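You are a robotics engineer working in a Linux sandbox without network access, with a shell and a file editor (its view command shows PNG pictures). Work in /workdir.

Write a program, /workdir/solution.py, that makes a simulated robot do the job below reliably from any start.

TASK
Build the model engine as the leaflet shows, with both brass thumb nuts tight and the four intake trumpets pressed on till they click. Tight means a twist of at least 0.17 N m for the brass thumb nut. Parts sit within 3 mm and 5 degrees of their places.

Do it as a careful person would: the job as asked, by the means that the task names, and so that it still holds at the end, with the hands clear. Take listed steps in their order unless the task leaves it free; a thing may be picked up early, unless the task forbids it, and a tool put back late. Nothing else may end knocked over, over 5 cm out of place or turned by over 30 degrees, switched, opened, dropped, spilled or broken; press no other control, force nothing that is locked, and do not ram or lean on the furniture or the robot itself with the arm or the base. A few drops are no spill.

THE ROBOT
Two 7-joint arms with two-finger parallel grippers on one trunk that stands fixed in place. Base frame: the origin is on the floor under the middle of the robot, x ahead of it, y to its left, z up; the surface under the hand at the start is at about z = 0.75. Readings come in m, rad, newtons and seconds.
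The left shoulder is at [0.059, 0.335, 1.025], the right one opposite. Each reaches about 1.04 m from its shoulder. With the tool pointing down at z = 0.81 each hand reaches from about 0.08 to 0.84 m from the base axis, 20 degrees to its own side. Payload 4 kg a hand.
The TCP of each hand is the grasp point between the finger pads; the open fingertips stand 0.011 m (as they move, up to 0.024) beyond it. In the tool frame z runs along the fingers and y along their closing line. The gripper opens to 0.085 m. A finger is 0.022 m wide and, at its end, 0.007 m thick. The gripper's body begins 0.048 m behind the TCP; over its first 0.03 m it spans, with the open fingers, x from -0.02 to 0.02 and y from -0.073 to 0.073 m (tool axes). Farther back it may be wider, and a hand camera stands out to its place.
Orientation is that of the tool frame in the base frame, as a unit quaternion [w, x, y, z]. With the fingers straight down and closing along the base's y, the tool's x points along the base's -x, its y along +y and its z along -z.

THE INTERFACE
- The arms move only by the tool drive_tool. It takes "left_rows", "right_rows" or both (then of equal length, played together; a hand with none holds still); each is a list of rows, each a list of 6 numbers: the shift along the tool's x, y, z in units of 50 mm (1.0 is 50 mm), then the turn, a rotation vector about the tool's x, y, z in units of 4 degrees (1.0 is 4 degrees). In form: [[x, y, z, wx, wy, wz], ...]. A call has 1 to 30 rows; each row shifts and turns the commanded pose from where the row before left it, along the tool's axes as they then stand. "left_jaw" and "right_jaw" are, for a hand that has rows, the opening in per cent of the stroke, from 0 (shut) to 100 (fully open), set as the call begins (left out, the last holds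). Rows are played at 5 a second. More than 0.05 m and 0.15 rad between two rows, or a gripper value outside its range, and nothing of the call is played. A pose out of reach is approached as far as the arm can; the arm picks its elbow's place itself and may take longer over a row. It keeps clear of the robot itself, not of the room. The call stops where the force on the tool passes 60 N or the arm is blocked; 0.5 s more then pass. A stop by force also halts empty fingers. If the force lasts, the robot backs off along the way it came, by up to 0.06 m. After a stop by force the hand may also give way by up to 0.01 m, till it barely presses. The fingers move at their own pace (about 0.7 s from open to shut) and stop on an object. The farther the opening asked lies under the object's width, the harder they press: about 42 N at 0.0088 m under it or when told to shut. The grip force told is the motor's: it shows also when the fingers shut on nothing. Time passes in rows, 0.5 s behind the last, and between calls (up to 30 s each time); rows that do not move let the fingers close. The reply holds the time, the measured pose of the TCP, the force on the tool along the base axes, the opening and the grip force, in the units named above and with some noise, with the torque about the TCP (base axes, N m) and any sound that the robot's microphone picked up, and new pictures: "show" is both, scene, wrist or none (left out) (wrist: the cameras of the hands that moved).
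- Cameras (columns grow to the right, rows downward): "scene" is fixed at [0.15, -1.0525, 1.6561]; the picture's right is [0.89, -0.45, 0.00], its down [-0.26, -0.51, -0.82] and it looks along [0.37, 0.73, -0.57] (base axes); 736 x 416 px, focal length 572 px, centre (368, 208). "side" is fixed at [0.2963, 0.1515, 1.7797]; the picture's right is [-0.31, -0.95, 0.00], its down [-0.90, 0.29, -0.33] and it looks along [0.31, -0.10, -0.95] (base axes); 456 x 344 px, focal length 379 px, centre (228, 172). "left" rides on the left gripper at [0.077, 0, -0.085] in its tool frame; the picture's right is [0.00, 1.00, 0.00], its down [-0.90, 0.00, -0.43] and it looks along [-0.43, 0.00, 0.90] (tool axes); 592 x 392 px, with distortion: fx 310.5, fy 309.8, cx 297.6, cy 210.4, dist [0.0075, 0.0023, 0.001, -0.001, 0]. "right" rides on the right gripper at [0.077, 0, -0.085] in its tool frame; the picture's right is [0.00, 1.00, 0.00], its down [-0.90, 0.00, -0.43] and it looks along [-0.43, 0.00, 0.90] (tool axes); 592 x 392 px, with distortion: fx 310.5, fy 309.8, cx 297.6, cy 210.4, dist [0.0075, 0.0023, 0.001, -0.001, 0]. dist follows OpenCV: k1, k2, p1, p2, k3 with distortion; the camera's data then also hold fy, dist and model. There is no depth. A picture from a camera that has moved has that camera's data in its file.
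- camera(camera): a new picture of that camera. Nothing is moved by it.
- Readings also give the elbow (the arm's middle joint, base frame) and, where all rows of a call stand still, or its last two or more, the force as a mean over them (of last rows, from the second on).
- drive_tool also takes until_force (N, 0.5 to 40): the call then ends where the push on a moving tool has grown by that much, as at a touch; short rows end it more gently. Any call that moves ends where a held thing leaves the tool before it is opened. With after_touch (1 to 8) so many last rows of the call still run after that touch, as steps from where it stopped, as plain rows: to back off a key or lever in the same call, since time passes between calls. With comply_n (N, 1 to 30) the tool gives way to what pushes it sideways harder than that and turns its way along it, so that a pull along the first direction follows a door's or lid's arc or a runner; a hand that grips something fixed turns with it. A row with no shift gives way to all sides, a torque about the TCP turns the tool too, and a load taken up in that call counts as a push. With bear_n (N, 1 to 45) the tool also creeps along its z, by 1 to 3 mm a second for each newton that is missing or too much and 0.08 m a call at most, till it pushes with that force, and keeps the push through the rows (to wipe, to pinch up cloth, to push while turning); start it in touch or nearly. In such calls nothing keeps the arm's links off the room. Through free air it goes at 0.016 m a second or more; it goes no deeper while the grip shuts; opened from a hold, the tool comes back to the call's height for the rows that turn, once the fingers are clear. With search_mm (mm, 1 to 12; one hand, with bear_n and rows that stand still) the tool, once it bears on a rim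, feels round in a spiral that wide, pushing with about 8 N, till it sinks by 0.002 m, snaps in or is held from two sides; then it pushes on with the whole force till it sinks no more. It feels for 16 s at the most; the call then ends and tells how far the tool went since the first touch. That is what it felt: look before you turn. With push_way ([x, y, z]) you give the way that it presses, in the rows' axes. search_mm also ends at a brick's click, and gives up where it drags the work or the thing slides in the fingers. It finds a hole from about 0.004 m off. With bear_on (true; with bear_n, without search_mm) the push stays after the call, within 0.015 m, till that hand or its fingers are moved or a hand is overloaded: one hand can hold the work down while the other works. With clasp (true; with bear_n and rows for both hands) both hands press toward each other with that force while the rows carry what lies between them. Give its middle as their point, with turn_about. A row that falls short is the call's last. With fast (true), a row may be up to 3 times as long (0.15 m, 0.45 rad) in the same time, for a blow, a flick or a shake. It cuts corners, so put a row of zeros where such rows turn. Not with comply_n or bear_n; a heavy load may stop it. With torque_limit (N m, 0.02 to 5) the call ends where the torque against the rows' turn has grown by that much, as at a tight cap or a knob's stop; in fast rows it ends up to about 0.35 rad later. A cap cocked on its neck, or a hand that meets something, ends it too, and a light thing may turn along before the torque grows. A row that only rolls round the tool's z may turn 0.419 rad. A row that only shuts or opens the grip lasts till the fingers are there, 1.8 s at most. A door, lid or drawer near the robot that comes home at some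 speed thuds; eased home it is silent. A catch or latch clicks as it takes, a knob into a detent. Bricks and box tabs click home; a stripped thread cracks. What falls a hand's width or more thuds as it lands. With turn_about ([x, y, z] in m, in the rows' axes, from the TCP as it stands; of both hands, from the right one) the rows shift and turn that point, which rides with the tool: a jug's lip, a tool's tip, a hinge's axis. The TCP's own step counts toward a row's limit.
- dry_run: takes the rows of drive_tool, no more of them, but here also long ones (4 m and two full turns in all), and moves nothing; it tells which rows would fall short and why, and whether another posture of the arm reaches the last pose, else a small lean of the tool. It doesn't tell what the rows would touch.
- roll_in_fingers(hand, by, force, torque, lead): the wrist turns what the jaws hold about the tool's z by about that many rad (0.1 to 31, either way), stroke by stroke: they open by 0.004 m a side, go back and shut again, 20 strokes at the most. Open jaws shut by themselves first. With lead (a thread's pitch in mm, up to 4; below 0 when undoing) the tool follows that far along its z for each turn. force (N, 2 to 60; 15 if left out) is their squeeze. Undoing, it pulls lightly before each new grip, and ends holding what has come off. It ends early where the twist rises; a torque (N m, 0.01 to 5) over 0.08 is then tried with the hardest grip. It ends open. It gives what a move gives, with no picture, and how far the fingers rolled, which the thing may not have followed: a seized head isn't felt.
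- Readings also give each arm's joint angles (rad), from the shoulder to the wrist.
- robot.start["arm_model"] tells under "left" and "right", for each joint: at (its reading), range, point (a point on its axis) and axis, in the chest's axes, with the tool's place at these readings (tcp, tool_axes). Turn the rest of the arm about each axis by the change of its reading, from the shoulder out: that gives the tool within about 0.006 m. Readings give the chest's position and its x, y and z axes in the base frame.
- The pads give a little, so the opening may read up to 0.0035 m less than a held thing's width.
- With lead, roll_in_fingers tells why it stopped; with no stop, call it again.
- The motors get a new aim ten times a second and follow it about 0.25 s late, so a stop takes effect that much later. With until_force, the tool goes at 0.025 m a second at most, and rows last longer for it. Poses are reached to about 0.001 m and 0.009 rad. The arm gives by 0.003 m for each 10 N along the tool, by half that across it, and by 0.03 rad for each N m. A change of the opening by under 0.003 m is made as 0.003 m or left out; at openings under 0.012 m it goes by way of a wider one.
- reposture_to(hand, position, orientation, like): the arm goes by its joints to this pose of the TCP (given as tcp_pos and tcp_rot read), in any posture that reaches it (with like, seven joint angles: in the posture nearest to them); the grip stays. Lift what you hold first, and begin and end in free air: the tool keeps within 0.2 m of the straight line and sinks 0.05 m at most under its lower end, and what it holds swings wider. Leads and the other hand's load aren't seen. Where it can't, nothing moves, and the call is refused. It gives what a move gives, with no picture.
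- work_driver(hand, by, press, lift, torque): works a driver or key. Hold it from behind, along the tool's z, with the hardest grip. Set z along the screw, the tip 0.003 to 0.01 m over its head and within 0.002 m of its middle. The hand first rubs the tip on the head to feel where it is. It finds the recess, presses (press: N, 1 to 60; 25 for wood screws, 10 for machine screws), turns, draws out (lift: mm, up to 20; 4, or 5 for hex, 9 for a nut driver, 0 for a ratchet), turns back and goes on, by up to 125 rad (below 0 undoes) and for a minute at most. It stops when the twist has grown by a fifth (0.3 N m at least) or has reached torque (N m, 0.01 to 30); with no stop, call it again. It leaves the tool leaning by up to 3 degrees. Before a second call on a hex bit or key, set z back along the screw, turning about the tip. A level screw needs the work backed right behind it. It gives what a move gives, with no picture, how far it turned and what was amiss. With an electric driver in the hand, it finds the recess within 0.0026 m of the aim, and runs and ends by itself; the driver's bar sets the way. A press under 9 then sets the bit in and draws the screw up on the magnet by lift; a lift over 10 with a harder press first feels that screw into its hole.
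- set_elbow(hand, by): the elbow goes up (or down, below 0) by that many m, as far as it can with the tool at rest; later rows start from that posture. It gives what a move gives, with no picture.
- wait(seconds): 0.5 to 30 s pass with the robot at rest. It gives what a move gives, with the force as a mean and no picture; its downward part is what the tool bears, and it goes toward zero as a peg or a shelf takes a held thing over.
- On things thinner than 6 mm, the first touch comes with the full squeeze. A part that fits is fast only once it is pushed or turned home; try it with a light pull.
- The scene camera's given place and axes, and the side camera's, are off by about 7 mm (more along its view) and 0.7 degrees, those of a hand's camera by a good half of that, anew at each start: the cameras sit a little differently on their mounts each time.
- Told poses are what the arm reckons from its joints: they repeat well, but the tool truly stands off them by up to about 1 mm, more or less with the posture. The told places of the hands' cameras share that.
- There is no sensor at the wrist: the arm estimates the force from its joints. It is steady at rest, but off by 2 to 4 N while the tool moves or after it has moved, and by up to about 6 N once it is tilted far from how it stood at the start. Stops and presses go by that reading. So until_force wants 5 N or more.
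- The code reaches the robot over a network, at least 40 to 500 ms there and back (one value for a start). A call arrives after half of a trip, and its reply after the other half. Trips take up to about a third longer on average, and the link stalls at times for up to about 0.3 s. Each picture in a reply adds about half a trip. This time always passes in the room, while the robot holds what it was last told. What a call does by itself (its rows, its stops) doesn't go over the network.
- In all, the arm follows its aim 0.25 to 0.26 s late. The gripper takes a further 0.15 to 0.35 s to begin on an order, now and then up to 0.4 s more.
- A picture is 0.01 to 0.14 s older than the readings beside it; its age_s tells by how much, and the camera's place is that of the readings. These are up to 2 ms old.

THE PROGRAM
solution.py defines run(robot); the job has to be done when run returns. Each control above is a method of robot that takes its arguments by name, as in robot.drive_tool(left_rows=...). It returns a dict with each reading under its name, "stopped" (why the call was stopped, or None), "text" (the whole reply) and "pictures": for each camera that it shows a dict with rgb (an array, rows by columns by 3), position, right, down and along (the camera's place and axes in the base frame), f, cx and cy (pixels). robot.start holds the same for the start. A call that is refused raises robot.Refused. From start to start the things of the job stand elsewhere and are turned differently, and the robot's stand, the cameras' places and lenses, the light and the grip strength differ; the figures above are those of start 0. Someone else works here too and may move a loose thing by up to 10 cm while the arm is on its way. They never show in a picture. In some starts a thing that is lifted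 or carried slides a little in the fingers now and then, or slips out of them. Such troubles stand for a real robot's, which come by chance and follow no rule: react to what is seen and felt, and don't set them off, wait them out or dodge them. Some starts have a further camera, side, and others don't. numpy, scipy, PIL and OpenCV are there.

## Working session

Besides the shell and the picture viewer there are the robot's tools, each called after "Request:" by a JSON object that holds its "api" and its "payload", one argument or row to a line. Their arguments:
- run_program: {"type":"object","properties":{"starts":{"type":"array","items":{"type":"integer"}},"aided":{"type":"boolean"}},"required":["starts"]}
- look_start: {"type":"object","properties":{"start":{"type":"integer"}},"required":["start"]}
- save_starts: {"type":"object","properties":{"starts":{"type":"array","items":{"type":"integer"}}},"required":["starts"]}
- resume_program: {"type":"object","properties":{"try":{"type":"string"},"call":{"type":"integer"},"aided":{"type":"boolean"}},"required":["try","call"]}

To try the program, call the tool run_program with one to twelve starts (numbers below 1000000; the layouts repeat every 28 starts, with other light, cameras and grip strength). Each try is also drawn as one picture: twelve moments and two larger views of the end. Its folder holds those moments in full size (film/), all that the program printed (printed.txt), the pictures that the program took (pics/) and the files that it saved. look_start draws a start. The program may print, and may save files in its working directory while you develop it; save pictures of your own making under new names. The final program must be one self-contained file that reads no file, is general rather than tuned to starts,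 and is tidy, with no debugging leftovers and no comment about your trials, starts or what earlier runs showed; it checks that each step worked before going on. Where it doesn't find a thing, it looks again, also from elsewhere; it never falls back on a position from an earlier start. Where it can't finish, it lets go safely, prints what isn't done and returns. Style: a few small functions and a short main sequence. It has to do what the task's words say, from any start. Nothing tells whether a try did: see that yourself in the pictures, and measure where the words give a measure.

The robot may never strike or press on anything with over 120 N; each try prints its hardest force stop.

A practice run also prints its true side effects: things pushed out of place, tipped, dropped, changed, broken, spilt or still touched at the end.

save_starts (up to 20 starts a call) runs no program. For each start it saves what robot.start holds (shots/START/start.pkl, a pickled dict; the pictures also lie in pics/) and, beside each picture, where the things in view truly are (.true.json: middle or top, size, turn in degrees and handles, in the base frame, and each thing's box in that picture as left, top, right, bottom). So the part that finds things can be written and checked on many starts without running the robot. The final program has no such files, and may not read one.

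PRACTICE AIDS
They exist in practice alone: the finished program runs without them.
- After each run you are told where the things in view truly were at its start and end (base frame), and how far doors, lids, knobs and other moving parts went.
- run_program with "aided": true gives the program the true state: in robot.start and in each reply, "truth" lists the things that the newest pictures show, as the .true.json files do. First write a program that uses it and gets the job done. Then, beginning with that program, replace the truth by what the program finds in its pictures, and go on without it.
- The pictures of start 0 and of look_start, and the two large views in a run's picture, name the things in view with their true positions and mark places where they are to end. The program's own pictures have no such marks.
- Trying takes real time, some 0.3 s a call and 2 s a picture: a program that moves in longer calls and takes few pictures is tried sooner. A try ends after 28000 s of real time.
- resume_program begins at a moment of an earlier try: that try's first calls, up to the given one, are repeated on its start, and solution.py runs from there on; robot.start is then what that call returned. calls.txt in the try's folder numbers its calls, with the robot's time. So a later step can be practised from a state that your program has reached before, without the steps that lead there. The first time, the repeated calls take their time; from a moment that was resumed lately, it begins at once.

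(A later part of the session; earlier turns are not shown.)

```bash
cd /workdir/dev; cat src/3_parts.py src/4_hands.py src/5_plan.py
```

```text
# ---------------------------------------------------------------- the parts

DOWN = frame(pitch=180)  # fingers down, camera on the robot's side


@dataclass(eq=False)
class Grip:
    held: np.ndarray  # the part's pose in the tool's frame
    width: float
    final: bool       # whether the part can be fitted to the engine in this grip


@dataclass(eq=False)
class Lie:
    """A way in which a part may rest on the table."""
    pose: np.ndarray
    yaws: range
    play: tuple = ON_TABLE


@dataclass(eq=False)
class Kind:
    """A kind of part: its model, and how it may lie and be taken."""
    name: str
    shape: Shape
    lies: list                                 # the first is the handiest
    grips: list = field(default_factory=list)
    twins: list = field(default_factory=list)  # turns that leave it as it is
    rocks: list = field(default_factory=list)  # leans that the closing fingers may give it


@dataclass(eq=False)
class Part:
    kind: Kind
    lie: Lie
    pose: np.ndarray

    def reaches_into(self, other):
        middles = moved(inv(other.pose) @ self.pose, self.kind.shape.solids[:, :3])
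        return other.kind.shape.gap(middles).min() < 0


@dataclass(eq=False)
class Step:
    """One part's way onto the engine, in the crankcase's frame."""
    kind: Kind
    seat: tuple
    level: float      # the height that the fingertips have to stay above
    entry: float      # the part's height just before it meets what guides it
    aside: float = 0  # how far off to look from, if the part hides its seat
    nudges: tuple = ((0, 0), (1, 0), (-1, 0), (0, 1), (0, -1))  # tried in turn where it does not go in


def turned(pose, step, play=ON_TABLE, ends=(0, 180)):
    return [Lie(pose, range(end, end + 180, step), play) for end in ends]


def grips(tips, floor, width, tilts, final, lie=np.eye(4)):
    """Grips from above on a part that lies so, tilted about the closing line by each of the tilts.
    The fingertips are at tips, or as much higher as keeps their corners above the floor."""
    found = []
    for tilt, yaw in product(tilts, (0, 180)):
        height = max(tips[2], floor + 11 * abs(np.sin(np.radians(tilt))))
        tool = frame(*tips[:2], height, pitch=tilt) @ frame(yaw=yaw) @ DOWN @ frame(z=-tip_depth(width))
        found.append(Grip(inv(tool) @ lie, width, abs(tilt) <= final))
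    return found


def rocking(y, z):
    return [frame(y=y, z=z, roll=roll) @ frame(y=-y, z=-z) for roll in both(10)]


SLOPING = (20, 20, 8, 0.01, 8, 20)  # a shaft lies on the table, on a wooden rest or half on each
STANDING = [Lie(frame(), range(1), ON_TABLE[:5] + (0.01,))]
TOPPLED = frame(-21, 0, 9.2, pitch=87.5)
TILTS = (0, -10, 10, -20, 20, -30, 30)
FLIPS = [frame(), frame(yaw=180)]
ROLLS = [frame(roll=roll) for roll in TILTS]
SPINS = [frame(yaw=yaw) for yaw in range(0, 360, 15)]

BLOCK = Kind("cylinder block", block(), turned(frame(), 3, ends=[0]),
             grips((0, 0, 12), 4, 35.6, TILTS, 20), FLIPS, rocking(0, 25))
HEAD = Kind("cylinder head", head(), turned(frame(), 3),
            grips((0, -10.7, 4), 2, 57, TILTS, 20), [frame()], rocking(-10.7, 14))
COVER = Kind("cam cover", cover(), turned(frame(), 3, ends=[0]),
             grips((0, 0, 10), 9, 35, TILTS, 20), FLIPS, rocking(0, 17))
CRANKSHAFT = Kind("crankshaft", crankshaft(),
                  turned(frame(z=13.5, pitch=-2.4), 3, SLOPING) + turned(frame(z=24), 3, SLOPING),
                  grips((14, 0, -5), -8, 23.5, TILTS, 10), ROLLS)
CAMSHAFT = Kind("camshaft", camshaft(),
                [Lie(frame(z=z), range(0, 180, 4), SLOPING) for z in (6.5, 13, 19)],
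                grips((0, 0, -4), -4, 12, TILTS, 10), [flip @ roll for flip in FLIPS for roll in ROLLS])
LINER = Kind("cylinder liner", liner(), STANDING, grips((0, 0, 20), 2, 24, TILTS, 20), SPINS)
NUT = Kind("thumb nut", thumb_nut(), STANDING, grips((0, 0, 3), 2, 25, TILTS, 0), SPINS)
TRUMPET = Kind("intake trumpet", trumpet(), STANDING + turned(TOPPLED, 10),
               grips((0, 0, 32), 2, 22, TILTS, 0)
               + grips((-7, 0, 2), 2, 14.2, (35, 45, 55), 0, TOPPLED)
               + grips((-3, 0, 2), 2, 14.2, TILTS, -1, TOPPLED)
               + grips((0, 0, 2), 2, 42, (20, -20, 30, -30), -1, frame(yaw=90) @ TOPPLED), SPINS)

OVER_STUDS = STUD_TOP + 5
STEPS = [Step(CRANKSHAFT, (0, 0, 39), DECK, DECK + 20),
         Step(BLOCK, (0, 0, DECK), DECK, OVER_STUDS, 50),
         *[Step(LINER, (x, 0, BLOCK_TOP - 28), BLOCK_TOP, BLOCK_TOP + 6) for x in CYLINDERS],
         Step(HEAD, (0, 0, BLOCK_TOP), BLOCK_TOP, OVER_STUDS, 55),
         Step(CAMSHAFT, (0, 0, HEAD_TOP + 10.3), HEAD_TOP, HEAD_TOP + 22, 45,
              ((4, 0), (-4, 0), (0, 1.5), (0, -1.5), (8, 0), (-8, 0))),
         Step(COVER, (0, 0, HEAD_TOP), HEAD_TOP, OVER_STUDS, 50),
         *[Step(NUT, (x, y, COVER_TOP), COVER_TOP, OVER_STUDS) for x, y in STUDS],
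         *[Step(TRUMPET, (x, SPIGOT_ROW, HEAD_TOP), HEAD_TOP, COVER_TOP + 4) for x in CYLINDERS]]


def candidates(wanted, plan):
    """(match, part) for the places where the views seem to show the wanted parts, best first."""
    found = []
    for kind, lie in [(kind, lie) for kind in wanted for lie in kind.lies]:
        for guess in plan.search(kind.shape, lie.pose, lie.yaws, 2 * wanted[kind] + 1):
            pose = fit(kind.shape, guess, plan.views, lie.play, plan.others, guess @ inv(lie.pose), (5, 3, 2, 2))
            found.append((match(kind.shape, pose, plan.views, plan.others), Part(kind, lie, pose)))
    return sorted(found, key=lambda entry: -entry[0])


# ---------------------------------------------------------------- moving

CRUISE = TABLE + 230  # the TCP's height on the way, clear of the studs with any part in hand
UPPER_ARM, FOREARM, WRIST = 421, 314, 309  # the last from the wrist's middle to the TCP
ROLL = (-330, 3)      # how far the wrist's last joint can roll the tool


class Trouble(Exception):
    """A step did not go as it should."""


def upward(tool):
    """The way nearest to straight up in which the fingers slide off what they straddle."""
    way = Z - tool[:3, 1] * tool[2, 1]
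    return way / norm(way)


def backed(tool, by):
    return shifted(tool, by * upward(tool))


class Hand:
    """One arm with its gripper and camera."""

    def __init__(self, robot, name):
        self.robot, self.name, self.side = robot, name, 1 if name == "right" else -1
        self.shoulder = np.array([59, -330 * self.side, 1025])
        self.rest = frame(390, -530 * self.side, 1030, -90 * self.side) @ DOWN
        self.mount, self.wood = MOUNT, np.zeros(3)
        self.skew = np.eye(4)         # the camera's reckoning of the tool against the arm's
        self.part = self.grip = None  # what it holds, and how
        self.clicked = False
        self.note(robot.start)
        self.aim, self.first_joints = self.pose, self.joints

    def note(self, reply):
        """Takes in a reply's readings, and its picture if there is one."""
        read = {key[len(self.name) + 1:]: value for key, value in reply.items() if key.startswith(self.name)}
        told = rigid(Rotation.from_quat(np.roll(read["tcp_rot"], -1)), 1000 * np.array(read["tcp_pos"]))
        self.width, self.joints = 1000 * read["gripper_width"], list(read["joint angles"])
        picture = (reply.get("pictures") or {}).get(self.name)
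        if picture:
            self.view = View(picture, self)
            self.skew = inv(told) @ self.view.tool
        self.pose, self.reply, self.push = told @ self.skew, reply, read["wrist_force"][2]
        self.clicked |= any(sound in reply["text"] for sound in ("snap", "click"))

    def bearing(self, poses):
        return heading(poses[..., :3, 3] - self.shoulder)

    def roll_at(self, poses, near=np.mean(ROLL)):
        """The tool's roll at these poses, counted as the wrist's last joint does."""
        x, z = poses[..., :3, 0], poses[..., :3, 2]
        roll = self.side * (heading(-x - z * x[..., 2:] / (1.0001 - z[..., 2:])) - self.bearing(poses))
        return (roll - near + 180) % 360 + near - 180

    def strain(self, poses):
        """How hard these poses are for the arm: near 0 if easy, infinite if out of its range.
        The wrist has to stay bent downward, since it may turn over where it is straight."""
        z, roll = poses[..., :3, 2], self.roll_at(poses)
        out = poses[..., :3, 3] - WRIST * z - self.shoulder
        far, level = norm(out, axis=-1), norm(out[..., :2], axis=-1)
        fold = np.arccos(np.clip((FOREARM ** 2 + far ** 2 - UPPER_ARM ** 2) / (2 * FOREARM * far), -1, 1))
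        slope, ahead = np.arctan2(out[..., 2], level) - fold, (z * out)[..., :2].sum(-1) / level
        bend = np.degrees(np.arcsin(np.clip(ahead * np.sin(slope) - z[..., 2] * np.cos(slope), -1, 1)))
        bend = np.where(ahead * np.cos(slope) + z[..., 2] * np.sin(slope) > 0, bend, 180 - bend)
        cramped = np.maximum(0, far - 670) + np.maximum(0, 250 - out[..., 0]) + 4 * np.maximum(0, abs(bend - 60) - 32)
        cost = cramped / 15 + far / 600 + 6 * (1 + z[..., 2]) + abs(roll + 110) / 200
        in_range = (280 < far) & (far < 728) & (8 < bend) & (bend < 108) & (ROLL[0] < roll) & (roll < ROLL[1])
        return np.where(in_range & (z[..., 2] < -0.55), cost, np.inf)

    def route(self, *stops, pace=(48, 7.2)):
        """Poses at most a pace apart (mm, degrees) from the present aim through the stops."""
        def posture(pose, roll):
            lean = Rotation.align_vectors([pose[:3, 2]], [-Z])[0].as_rotvec(degrees=True)
            return np.r_[pose[:3, 3], lean[:2], self.bearing(pose) + self.side * roll]

        poses, a = [], posture(self.aim, self.roll_at(self.aim, np.degrees(self.joints[6]) - 160))
        for b in [posture(stop, self.roll_at(stop)) for stop in stops]:
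            count = int(max(norm((b - a)[:3]) / pace[0], norm((b - a)[3:]) / pace[1])) + 1
            for x, y, z, *lean, yaw in np.linspace(a, b, count + 1)[1:]:
                poses.append(nudge([x, y, z, *lean, 0]) @ frame(yaw=yaw) @ DOWN)
            a = b
        return poses

    def line(self, by, pace=40):
        """Poses that shift the aim straight by so much."""
        count = int(norm(by) / pace) + 1
        return [shifted(self.aim, np.multiply(by, (k + 1) / count)) for k in range(count)]

    def high(self, pose):
        """The pose lifted to cruising height, and drawn in as far as reach and leaflets ask."""
        pose = shifted(pose, (min(0, 730 - pose[0, 3]), 0, max(0, CRUISE - pose[2, 3])))
        out = moved(pose, -WRIST * Z) - self.shoulder
        spare = min(1, np.sqrt(max(710 ** 2 - out[2] ** 2, 0)) / norm(out[:2]))
        return shifted(pose, (spare - 1) * out * (1, 1, 0))

    def rows(self, poses):
        steps = [as_step(inv(a) @ b) for a, b in zip([self.aim, *poses], poses)]
        return {self.name + "_rows": (np.array(steps) / [50, 50, 50, 4, 4, 4]).tolist()}

    def can_follow(self, *stops):
        poses = self.route(*stops, pace=(500, 60))
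        return len(poses) <= 30 and "fall short" not in self.robot.dry_run(**self.rows(poses))["text"]

    def order(self, poses, opening=None):
        """The arguments of a drive through the poses."""
        order, self.aim = self.rows(poses), poses[-1]
        if opening is not None:
            order[self.name + "_jaw"] = float(np.clip(opening / 0.853, 0, 100))
        return order

    def drive(self, poses, opening=None, look=False, **options):
        """Plays the poses, with a picture at the end if asked; returns why that was stopped, if it was."""
        poses = poses + poses[-1:] * look
        for first in range(0, len(poses), 30):
            show = "wrist" if look and first + 30 >= len(poses) else "none"
            self.note(self.robot.drive_tool(**self.order(poses[first:first + 30], opening), show=show, **options))
            is_short = self.reply["stopped"] or "out of reach" in self.reply["text"]
            if is_short:
                self.aim = self.pose
            if self.part and self.width < self.grip.width - 5:
                name, self.part = self.part.kind.name, None
                raise Trouble(f"the {name} slipped out of the fingers")
            if is_short:
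                return self.reply["stopped"]

    def go(self, *stops, **options):
        """Moves through free air."""
        if self.drive(self.route(*stops), **options) or norm(as_step(inv(stops[-1]) @ self.pose)) > 8:
            raise Trouble(f"the {self.name} hand did not get where it was sent")

    def travel(self, pose, **options):
        self.go(self.high(self.pose), self.high(pose), pose, **options)

    def park(self):
        if apart(self.pose, self.rest) > 20:
            self.travel(self.rest)

    def withdraw(self):
        """Lifts the hand clear from wherever it is, and turns its wrist back if that has turned over."""
        self.aim = self.pose
        if self.pose[2, 3] < CRUISE - 50:
            self.rise(CRUISE - 40 - self.pose[2, 3])
        self.drive(self.route(self.high(self.pose)))
        if abs(self.joints[4]) > 2 or self.joints[5] < 0:
            turn = np.roll(Rotation.from_matrix(self.rest[:3, :3]).as_quat(), 1)
            self.note(self.robot.reposture_to(hand=self.name, position=list(self.rest[:3, 3] / 1000),
                                              orientation=list(turn), like=self.first_joints))
            self.aim = self.pose

    def settle(self, pose, within=0.5):
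        """Corrects small misses, which the joints' friction leaves, until the tool is at the pose."""
        for _ in range(4):
            miss = as_step(inv(self.pose) @ pose)
            if norm(np.r_[pose[:3, :3] @ miss[:3] * (1, 1, 0.5), miss[3:] * 1.2]) < within:
                break
            count = int(max(norm(miss[:3]) / 40, norm(miss[3:]) / 7)) + 1
            self.drive([self.aim @ nudge(miss * (k + 1) / count) for k in range(count)])

    def lower(self, height, force=12, way=Z):
        """Goes down to this height of the TCP or till it meets that force; returns how far above it ends."""
        self.drive(self.line(way * (height - self.pose[2, 3]) / way[2], 8), until_force=force)
        return self.pose[2, 3] - height

    def rise(self, by, **options):
        self.drive(self.line(by * upward(self.aim), 20), **options)

    def jaws(self, opening):
        self.drive([self.aim], opening)

    def ease(self):
        """Takes off the push with which the tool bears on something."""
        if self.pose[2, 3] > self.aim[2, 3] + 1.5:
            self.drive(self.line((self.pose[2, 3] - self.aim[2, 3]) * Z))


# ---------------------------------------------------------------- planning

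SPARE = 13    # how much wider than a part the fingers open to take it
REGRIP = 15   # the cost of putting a part down to take it anew


@dataclass(eq=False)
class Plan:
    """A way to take a part and bring it somewhere."""
    cost: float
    hand: Hand
    grip: Grip
    part: Part
    turn: np.ndarray  # from the part as it lies to the part as it is gripped
    goal: np.ndarray
    lie: Lie = None   # how it is put down, if the goal is not its seat

    @property
    def pick(self):
        return self.part.pose @ self.turn @ inv(self.grip.held)

    @property
    def place(self):
        return self.goal @ inv(self.grip.held)


def crowding(hand, tool, shape, cloud):
    """A cost for how near the hand comes to the cloud's points on its way down to this pose."""
    above, gap = backed(tool, 60), 99
    between = shifted(above, (hand.high(above) - above)[:3, 3] / 2)
    for pose in (tool, backed(tool, 20), above, between):
        points = moved(inv(pose), cloud)
        gap = shape.gap(points[(abs(points - (20, 0, -100)) < (100, 95, 145)).all(1)]).min(initial=gap)
    return min(max(12 - gap, 0) ** 2 / 25, 20) + 20 * (gap < 1)


def effort(hand, tools, width, cloud, extra=0):
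    """The cost of coming down to the easiest of these poses, and which one that is."""
    shape, best = hand_shape(round(width)), (np.inf, 0)
    room = tools[:, 2, :3] @ shape.skin.T + tools[:, 2, 3:] - np.where(shape.skin[:, 2] > -40, 0.5, 10)
    costs = hand.strain(tools) + 0.3 * np.minimum(hand.strain(shifted(tools, 55 * Z)), 70) + extra
    costs[room.min(1) < TABLE] = np.inf
    for index in np.argsort(costs)[:12]:
        if costs[index] < best[0] - 0.3:
            near = cloud[norm(cloud[:, :2] - tools[index, :2, 3], axis=1) < 240]
            best = min(best, (costs[index] + crowding(hand, tools[index], shape, near), index))
    return best


def short_of_seat(step, grip, seat):
    """How far above its seat a part is let go, so that the fingertips stay clear of the engine."""
    tips = moved(seat @ inv(grip.held), gripper_shape(round(grip.width)).skin)
    return max(0, step.level + 1.2 - tips[:, 2].min())


def ways_to_take(hands, part, cloud):
    """(cost, hand, grip, turn) for each hand and grip in which the part can be taken."""
    kind = part.kind
    turns = np.array(kind.twins + [twin @ rock for twin in kind.twins for rock in kind.rocks])
    extra = 4 * (np.arange(len(turns)) >= len(kind.twins))
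    for hand, grip in product(hands, kind.grips):
        cost, index = effort(hand, part.pose @ turns @ inv(grip.held), grip.width + SPARE, cloud, extra)
        if cost < np.inf:
            yield cost, hand, grip, turns[index]


def clear_places(kind, lie, cloud):
    """Free places, left, right and in the middle and at several yaws, to put a part down so."""
    tree, around = KDTree(cloud[:, :2]), np.array(list(product(range(-80, 81, 20), repeat=2)))
    for middle, yaw in product(((460, 0), (460, 200), (460, -200)), (0, 60, -60, 120, -120, 180)[:len(lie.yaws)]):
        pose = frame(*middle, TABLE, yaw) @ lie.pose
        room = tree.query(around[:, None] + moved(pose, kind.shape.skin[::5])[:, :2])[0].min(1)
        best = np.argmax(np.minimum(room, 75) - 0.1 * norm(around, axis=1))
        if room[best] > 15:
            yield shifted(pose, (*around[best], 0))


@dataclass(eq=False)
class Target:
    """Where a part may be brought: the seat, or a place on the table from which to take it anew."""
    goals: np.ndarray  # the part's poses there
    put: callable      # for a hand and a grip, the cost from there on and the best of the goals
    lie: Lie = None


def transfers(takes, targets):
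    """Plans that join each way of taking a part with each target, cheapest first."""
    plans = []
    for (part, cost, hand, grip, turn), target in product(takes, targets):
        more, index = target.put(hand, grip)
        if more < np.inf:
            plans.append(Plan(cost + more, hand, grip, part, turn, target.goals[index], target.lie))
    return sorted(plans, key=lambda plan: plan.cost)
```

```bash
cd /workdir/dev; cat src/6_shop.py src/7_work.py
```

```text
# ---------------------------------------------------------------- the bench

SURVEY = ((430, 360, 0, 85), (430, 100, 0, 17), (560, 100, 0, 85),  # the left hand's x, y, tilt and opening
          (680, 100, 12, 47), (680, 360, 12, 85), (560, 360, 0, 17))
FOUND = 0.22  # the least match at which a part counts as seen


@dataclass
class Perch:
    """A part that is put on the engine but not yet known to be home. Poses are in the crankcase's frame."""
    hand: Hand
    seat: np.ndarray
    tool: np.ndarray  # where the hand lets go of it
    is_fast: bool


class Bench:
    """The two hands, and what is known of the engine and of the parts on the table."""

    def __init__(self, robot):
        self.robot = robot
        self.hands = [Hand(robot, "left"), Hand(robot, "right")]
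        self.todo = list(STEPS)
        self.built = Kind("engine", crankcase(), turned(frame(), 3))  # as far as it stands
        self.engine, self.loose, self.clutter = None, [], np.zeros((0, 3))
        self.perch, self.botched = None, []  # the last are the tool's poses at picks that failed

    def sweep(self, offset=(0, 0), yaw=0):
        """Pictures of the whole bench, taken with both hands side by side."""
        views = []
        for x, y, tilt, opening in SURVEY:
            routes = [hand.route(frame(x + offset[0], y + offset[1] - 230 * (1 + hand.side), CRUISE - 5, pitch=-tilt)
                                 @ frame(yaw=-yaw * hand.side) @ DOWN) for hand in self.hands]
            count = max(map(len, routes)) + 1
            for first in range(0, count, 30):
                order = {"show": "wrist"} if first + 30 >= count else {}
                for hand, route in zip(self.hands, routes):
                    poses = (route + route[-1:] * count)[first:min(count, first + 30)]
                    order |= hand.order(poses, None if hand.part else opening)
                reply = self.robot.drive_tool(**order)
                for hand in self.hands:
                    hand.note(reply)
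            for hand in self.hands:
                hand.aim = hand.pose
                if hand.part:
                    hand.view.blockers.append((hand.part.kind.shape, hand.view.tool @ hand.grip.held))
                views.append(hand.view)
        return views

    def calibrate(self, views):
        own = [[view for view in views if view.hand is hand] for hand in self.hands]
        for hand, its in zip(self.hands, own):
            hand.wood = np.median([view.hue[::4, ::4] for view in its], axis=(0, 1, 2))
            find_mount(hand, its)
        case = candidates({self.built: 1}, PlanView(views, BENCH))[0][1]
        for some in (*own, views):
            pose = fit(self.built.shape, case.pose, some)
            calibrate(some, self.built.shape, frame(*pose[:2, 3], TABLE, heading(pose[:3, 0])))

    def locate(self, views):
        """Finds the engine and the loose parts in the views, the large ones first."""
        wanted = Counter([self.built] + [step.kind for step in self.todo])
        wanted -= Counter(hand.part.kind for hand in self.hands if hand.part)
        found, shapes = [], []
        for kinds in ((self.built, BLOCK, COVER), (HEAD,), (CRANKSHAFT,), (CAMSHAFT, TRUMPET, LINER, NUT)):
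            plan = PlanView(views, BENCH, list(shapes))
            for score, part in candidates({kind: wanted[kind] for kind in kinds if wanted[kind]}, plan):
                is_free = not any(part.reaches_into(other) or other.reaches_into(part) for other in found)
                if wanted[part.kind] and score > FOUND and is_free:
                    found.append(part)
                    shapes.append((part.kind.shape, part.pose))
                    wanted[part.kind] -= 1
        self.engine = next((part for part in found if part.kind is self.built), None)
        self.loose = [part for part in found if part is not self.engine]
        self.clutter = PlanView(views, BENCH, shapes).clutter()

    def survey(self, sweeps=1):
        """Looks over the bench so many times, and more often while the next step lacks something."""
        views = []
        for count, (offset, yaw) in enumerate((((0, 0), 0), ((-70, 110), 30), ((-70, -110), 30)), 1):
            for hand in self.hands:
                hand.withdraw()
            views += self.sweep(offset, yaw)
            if self.hands[0].mount is MOUNT:
                self.calibrate(views)
            if count >= sweeps:
                self.locate(views)
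                if self.engine and (self.perch or self.parts(self.todo[0].kind)):
                    return
        raise Trouble(f"the {(self.todo[0].kind if self.engine else self.built).name} is nowhere in sight")

    def parts(self, kind):
        """The part in hand, or else the loose ones of this kind."""
        return [hand.part for hand in self.hands if hand.part] or [part for part in self.loose if part.kind is kind]

    def has_all(self, kind):
        return len(self.parts(kind)) >= sum(step.kind is kind for step in self.todo)

    def things(self, but=()):
        return [(part.kind.shape, part.pose) for part in [self.engine, *self.loose] if part not in but]

    def cloud(self, but=()):
        return np.vstack([self.clutter] + [moved(pose, shape.skin) for shape, pose in self.things(but)])

    def takes(self, parts):
        """(part, cost, hand, grip, turn) for the ways to have one of these parts in hand."""
        held = [(hand.part, 0, hand, hand.grip, None) for hand in self.hands if hand.part in parts]
        return held or [(part, cost + self.misgivings(part.pose @ turn @ inv(grip.held)), hand, grip, turn)
                        for part in parts for cost, hand, grip, turn in ways_to_take(self.hands, part, self.cloud([part]))]

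    def misgivings(self, pick):
        return sum(max(0, 12 - norm(as_step(inv(botched) @ pick)) / 2) for botched in self.botched)

    def seating(self, step):
        """The step's seat as a target."""
        seats, cloud = frame(*step.seat) @ step.kind.twins, self.cloud(self.parts(step.kind))

        @lru_cache(None)
        def put(hand, grip):
            tools = self.engine.pose @ shifted(seats, short_of_seat(step, grip, seats[0]) * Z) @ inv(grip.held)
            return effort(hand, tools, grip.width + 6, cloud) if grip.final else (np.inf, 0)

        return Target(self.engine.pose @ seats, put)

    def stagings(self, kind, lie, onward):
        """The best few targets at which to put a part down so, for its way to one of the onward targets."""
        cloud, rated = self.cloud(), []
        for place in clear_places(kind, lie, cloud):
            rated += transfers(self.takes([Part(kind, lie, place)]), onward)[:1]

        def target(plan):
            goals = plan.part.pose @ kind.twins
            return Target(goals, lru_cache(None)(lambda hand, grip: effort(
                hand, goals @ inv(grip.held), grip.width + SPARE, cloud, plan.cost + REGRIP)), lie)

        return [target(plan) for plan in sorted(rated, key=lambda plan: plan.cost)[:8]]

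    def hemmed_in(self, part):
        """Whether the engine, as it grows, will stand in the way of the hand that takes this part."""
        grown, cloud = self.built.shape, self.cloud([part])
        for step in takewhile(lambda step: step.kind is not part.kind, self.todo):
            grown = grown.joined(step.kind.shape, step.seat)
        now, later = (min((way[0] for way in ways_to_take(self.hands, part, points)), default=0)
                      for points in (cloud, np.r_[cloud, moved(self.engine.pose, grown.skin)]))
        return later > now + 8

    def plans(self, parts):
        """Plans, cheapest first, that bring one of these parts of a kind nearer to its seat."""
        step = next(step for step in self.todo if step.kind is parts[0].kind)
        takes, targets, is_due = self.takes(parts), [self.seating(step)], step is self.todo[0]
        for count, lie in enumerate(step.kind.lies[:2 if step.kind is TRUMPET else 1]):
            if not is_due or all(plan.cost > (REGRIP + 6) * count + 18 for plan in transfers(takes, targets)):
                targets += self.stagings(step.kind, lie, targets)
        return transfers(takes, targets if is_due else targets[1:])

    def make_way(self, hand):
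        self.hands[hand is self.hands[0]].park()

    def choose(self, step):
        """The cheapest plan that the arm can follow; the other hand is parked for it.
        Parts that the engine would hem in are moved away before it grows."""
        groups = [self.parts(step.kind)]
        if step.kind is CRANKSHAFT and not any(hand.part for hand in self.hands):
            groups[:0] = [[part] for part in self.loose if apart(part.pose, self.engine.pose) < 170 and self.hemmed_in(part)]
        for plan in (plan for parts in groups if parts for plan in self.plans(parts)[:20]):
            hand = plan.hand
            self.make_way(hand)
            fetch = [] if hand.part else [hand.high(plan.pick), backed(plan.pick, 55), plan.pick, hand.high(plan.pick)]
            if hand.can_follow(hand.high(hand.pose), *fetch, hand.high(plan.place), plan.place):
                return plan
        raise Trouble(f"the {step.kind.name} is out of reach")

    def spot(self, part, view):
        """Finds a part on the table anew in a close view, and returns how much that changed its pose."""
        shape, before, others = part.kind.shape, part.pose, self.things([part])
        (x, y), reach = before[:2, 3], 25 + abs(shape.skin).max()
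        plan = PlanView([view], (x - reach, x + reach, y - reach, y + reach), others)
        as_before = shifted(before, (-x, -y, -TABLE)), range(-12, 13, 2) if len(part.lie.yaws) > 1 else [0]
        guesses = [(0.1, part.lie, pose) for pose in [before] + plan.search(shape, *as_before, 3)]
        guesses += [(0, lie, pose) for lie in part.kind.lies for pose in plan.search(shape, lie.pose, lie.yaws, 2)]
        found = []
        for lead, lie, guess in guesses:
            pose = fit(shape, guess, [view], ON_TABLE, others, np.eye(4), (5, 3, 2, 2))
            score = max(match(shape, pose, [view], others), likeness(shape, pose, [view], others) - 0.2)
            found += [(score + lead, lie, pose)] * bool(score > FOUND + shape.bonus / 2)
        if not found:
            raise Trouble(f"the {part.kind.name} is not where it was")
        _, part.lie, part.pose = max(found, key=lambda entry: entry[0])
        return norm(as_step(inv(before) @ part.pose))

    def tool_at(self, hand, seat, height):
        """The tool's pose with the part in hand over its seat, at this height."""
        return self.engine.pose @ shifted(seat, (height - seat[2, 3]) * Z) @ inv(hand.grip.held)

    def check_held(self, view):
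        """Refits the part in hand, which may have slid or swung in the fingers."""
        hand, shape = view.hand, view.hand.part.kind.shape
        slides = [frame(), *(frame(z=z) for z in (5, 10, -5)), *map(frame, both(6)), *(frame(pitch=by) for by in both(8))]
        guesses = [view.tool @ slide @ hand.grip.held for slide in slides]
        score, pose = best_fit(shape, guesses, [view], (0.7, 0.5, 2, 1, 2, 0.5), (), view.tool)
        if score > 0.22:
            hand.grip = replace(hand.grip, held=inv(view.tool) @ pose)
        view.blockers.append((shape, view.tool @ hand.grip.held))

    def check_engine(self, views, others=()):
        pose = fit(self.built.shape, self.engine.pose, views, (5, 5, 0.7, 0.1, 0.1, 2), others)
        if likeness(self.built.shape, pose, views, others) < 0.15:
            raise Trouble("the engine is not where it was")
        self.engine.pose = pose

    def check(self, views):
        self.check_held(views[-1])
        self.check_engine(views)

    def misfit(self, step):
        """How far off its seat the perched part shows, in tolerances: infinite if it does not show there."""
        shape, seat, views = step.kind.shape, self.perch.seat, [self.perch.hand.view]
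        self.check_engine(views, [(shape, self.engine.pose @ seat)])
        guesses = [self.engine.pose @ shifted(seat, up * Z) for up in (0, 5, 10)]
        others = [(self.built.shape, shifted(self.engine.pose, -2 * Z))]
        score, pose = best_fit(shape, guesses, views, (1, 1, 6, 1, 2, 1), others, self.engine.pose)
        off = abs(as_step(inv(self.engine.pose @ seat) @ pose)) / (3, 3, 3.5, 9, 5, 5)
        return off.max() if score > 0.33 - 0.35 * shape.bonus else np.inf

    def count_done(self, step):
        self.built.shape = self.built.shape.joined(step.kind.shape, step.seat)
        self.todo.remove(step)
        self.perch = None


# ---------------------------------------------------------------- the work

PROUD = {NUT: 6.4, TRUMPET: 2}  # how far above its seat a part rests before it is turned or pressed home
TIGHT, TIGHT_ENOUGH = 0.27, 0.19  # N m: the twist asked for, and the least at which the fingers may slip


def rock_free(hand):
    """Levels the crankshaft in hand and rocks it as it rises, to shed a post of its rest from between its webs."""
    shaft = hand.aim @ hand.grip.held
    yaw, _, roll = Rotation.from_matrix(shaft[:3, :3]).as_euler("ZYX", degrees=True)
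    for height in (14, 14, 14, 14, 30, 30, 30, 30):
        swings = [frame(*shaft[:3, 3] + height * Z, yaw, 0, roll + by) for by in (0, 14, -14, 14, -14, 0)]
        hand.go(*swings @ inv(hand.grip.held))


def come_down(hand, tool, kind):
    """Lowers the open fingers round a part."""
    hand.settle(backed(tool, 35), 1.5)
    if hand.lower(tool[2, 3], way=upward(tool)) > 2.5:
        raise Trouble(f"the hand met something on its way to the {kind.name}")
    hand.settle(tool, 0.8)


def take(bench, plan):
    """Picks the plan's part up; returns False if it turned out to need another plan."""
    hand, part, width = plan.hand, plan.part, plan.grip.width
    hand.travel(backed(plan.pick, 55), opening=width + SPARE, look=True)
    if bench.spot(part, hand.view) > 8:
        return False
    bench.botched.append(plan.pick)
    come_down(hand, plan.pick, part.kind)
    held = inv(hand.pose) @ plan.pick @ plan.grip.held
    held[1, 3] = plan.grip.held[1, 3]
    hand.jaws(width - 12)
    if abs(hand.width - width) > 4:
        hand.jaws(max(hand.width, width) + SPARE)
        raise Trouble(f"the fingers did not find the {part.kind.name}")
    hand.part, hand.grip = part, replace(plan.grip, held=held)
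    bench.loose.remove(part)
    if part.kind is CRANKSHAFT and part.pose[2, 3] > TABLE + 18 and abs(part.pose[2, 0]) > 0.03:
        rock_free(hand)
    hand.rise(55)
    bench.botched.pop()
    return True


def let_go(hand, spare):
    """Opens the fingers, lifts the hand off and takes a picture of what it leaves."""
    hand.ease()
    hand.part = None
    hand.jaws(hand.grip.width + spare)
    hand.rise(60, look=True)


def set_down(bench, hand, goal, lie):
    """Puts the part in hand down on the table, by feel."""
    part = hand.part
    hand.travel(shifted(goal, 35 * Z) @ inv(hand.grip.held), look=True)
    bench.check_held(hand.view)
    tool = goal @ inv(hand.grip.held)
    hand.settle(shifted(tool, 25 * Z), 1.5)
    if hand.lower(tool[2, 3] - 2, 6) > 10:
        raise Trouble(f"the {part.kind.name} met something as it was put down")
    part.lie, part.pose = lie, goal
    bench.loose.append(part)
    let_go(hand, SPARE)


def line_up(bench, hand, step, seat):
    """Brings the part in hand just over its seat, looking at it and at the engine on the way."""
    clear = OVER_STUDS + 6 - step.kind.shape.skin[:, 2].min()
    hover = bench.tool_at(hand, seat, clear)
    hand.travel(min((hover @ frame(y=y) for y in both(step.aside)), key=hand.strain), look=True)
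    views = [hand.view]
    bench.check(views)
    hand.settle(bench.tool_at(hand, seat, clear), 1)
    if hand.lower(bench.tool_at(hand, seat, step.entry)[2, 3]) > 2.5:
        raise Trouble(f"the {step.kind.name} met something on its way down")
    return views


def sink(hand, height):
    """Lowers the part in hand for as long as it yields; returns how far above the TCP's height it ends."""
    left = np.inf
    for _ in range(4):
        before, left = left, hand.lower(height, 15)
        hand.ease()
        if left < 5 or left > before - 1:
            break
    return left


def feed(bench, hand, step, seat, views):
    """Lowers the part into its seat, or as near to it as the fingers can go."""
    drop = short_of_seat(step, hand.grip, seat)
    goal, beyond = seat[2, 3] + drop + PROUD.get(step.kind, 0), 0 if drop else 3
    for offset in ((0, 0), *step.nudges):
        hand.drive([hand.aim], look=True)
        bench.check(views + [hand.view])
        hand.settle(bench.tool_at(hand, shifted(seat, (*offset, 0)), step.entry))
        left = sink(hand, bench.tool_at(hand, seat, goal - beyond)[2, 3]) - beyond
        if left < 3:
            return
        hand.drive(hand.line((step.entry - goal - left) * Z, 8), until_force=12)
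    hand.grip = replace(hand.grip, final=False)
    raise Trouble(f"the {step.kind.name} does not go into its seat")


def press(bench, perch):
    """Bears down on the perched part with the fingertips, till it clicks or the push is firm."""
    hand, tool = perch.hand, bench.engine.pose @ perch.tool
    hand.go(backed(tool, 45), opening=hand.grip.width - 10)
    hand.settle(backed(tool, 45), 0.8)
    hand.clicked = False
    hand.lower(tool[2, 3], 8, upward(tool))
    for _ in range(10):
        if hand.clicked or hand.push > 36 or hand.pose[2, 3] < tool[2, 3] - 3:
            break
        hand.drive(hand.line(-3.5 * Z, 2))
    perch.is_fast |= hand.clicked
    hand.ease()
    hand.go(backed(tool, 60))
    hand.drive([hand.aim] * 2, hand.grip.width + SPARE, look=True)


def tighten(bench, perch):
    """Runs the perched nut down its thread and tightens it."""
    hand, axis = perch.hand, frame(*(bench.engine.pose @ perch.tool)[:3, 3])
    tool = axis @ frame(yaw=hand.bearing(axis) + hand.side * np.mean(ROLL)) @ DOWN
    hand.go(backed(tool, 45), opening=hand.grip.width + SPARE)
    come_down(hand, tool, NUT)
    for _ in range(4):
        hand.note(bench.robot.roll_in_fingers(hand=hand.name, by=20, lead=1.0, torque=TIGHT))
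        hand.aim = hand.pose
        if hand.reply["stopped"]:
            break
    why = hand.reply["stopped"] or ""
    twists = [float(twist) for twist in re.findall(r"about ([\d.]+) N m", why)]
    perch.is_fast = "rose to the torque" in why or max(twists, default=0) >= TIGHT_ENOUGH
    let_go(hand, SPARE)


def look_over(bench, turn):
    """Takes a picture of the perched part, with the hand turned so."""
    hand, tool = bench.perch.hand, bench.engine.pose @ bench.perch.tool
    bench.make_way(hand)
    hand.travel(backed(tool, 60) @ frame(yaw=turn), opening=hand.grip.width + SPARE, look=True)


def secure(bench, step):
    """Drives the perched part home. The step is done once it is fast and a picture shows it in its seat."""
    perch = bench.perch
    for turn in (0, 15, -15):
        if turn:
            look_over(bench, turn)
        misfit = bench.misfit(step)
        if misfit == np.inf and bench.has_all(step.kind):
            bench.perch = None
            return
        if misfit > 1 or not perch.is_fast:
            (tighten if step.kind is NUT else press)(bench, perch)
            misfit = bench.misfit(step)
        if misfit <= 1 and perch.is_fast:
            return bench.count_done(step)
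    raise Trouble(f"the {step.kind.name} is not home in its seat")


def advance(bench, step):
    """Brings a part one move nearer to its seat."""
    plan = bench.choose(step)
    hand, seat = plan.hand, inv(bench.engine.pose) @ plan.goal
    if not hand.part and not take(bench, plan):
        return
    if plan.lie:
        return set_down(bench, hand, plan.goal, plan.lie)
    up = short_of_seat(step, plan.grip, seat) + PROUD.get(step.kind, 0)
    bench.perch = Perch(hand, seat, shifted(seat, up * Z) @ inv(plan.grip.held), step.kind not in PROUD)
    feed(bench, hand, step, seat, line_up(bench, hand, step, seat))
    let_go(hand, 7)


def complete(bench, step):
    """Works at a step till it is done, with a fresh look after each trouble; returns whether it is."""
    troubles = 0
    for _ in range(30):
        try:
            if not bench.engine or not (bench.perch or bench.parts(step.kind)):
                bench.survey(min(1 + troubles // 2, 3))
                if bench.perch:
                    look_over(bench, 0)
            (secure if bench.perch else advance)(bench, step)
        except (Trouble, bench.robot.Refused) as trouble:
            print(f"Trouble: {trouble}")
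            bench.engine, troubles = None, troubles + 1
            if bench.perch and bench.perch.hand.part:
                bench.perch = None
        if step not in bench.todo or troubles > 5:
            break
    return step not in bench.todo


def clear_away(bench):
    """Puts back what a hand still holds, and takes both hands off the work."""
    for hand in sorted(bench.hands, key=lambda hand: hand.part is not None):
        with suppress(Trouble, bench.robot.Refused):
            hand.withdraw()
            if hand.part:
                set_down(bench, hand, hand.part.pose, hand.part.lie)
            hand.park()


def run(robot):
    bench = Bench(robot)
    for step in STEPS:
        if not complete(bench, step):
            break
    clear_away(bench)
    print("Not done: " + ", ".join(step.kind.name for step in bench.todo) if bench.todo else "The engine is built.")
```

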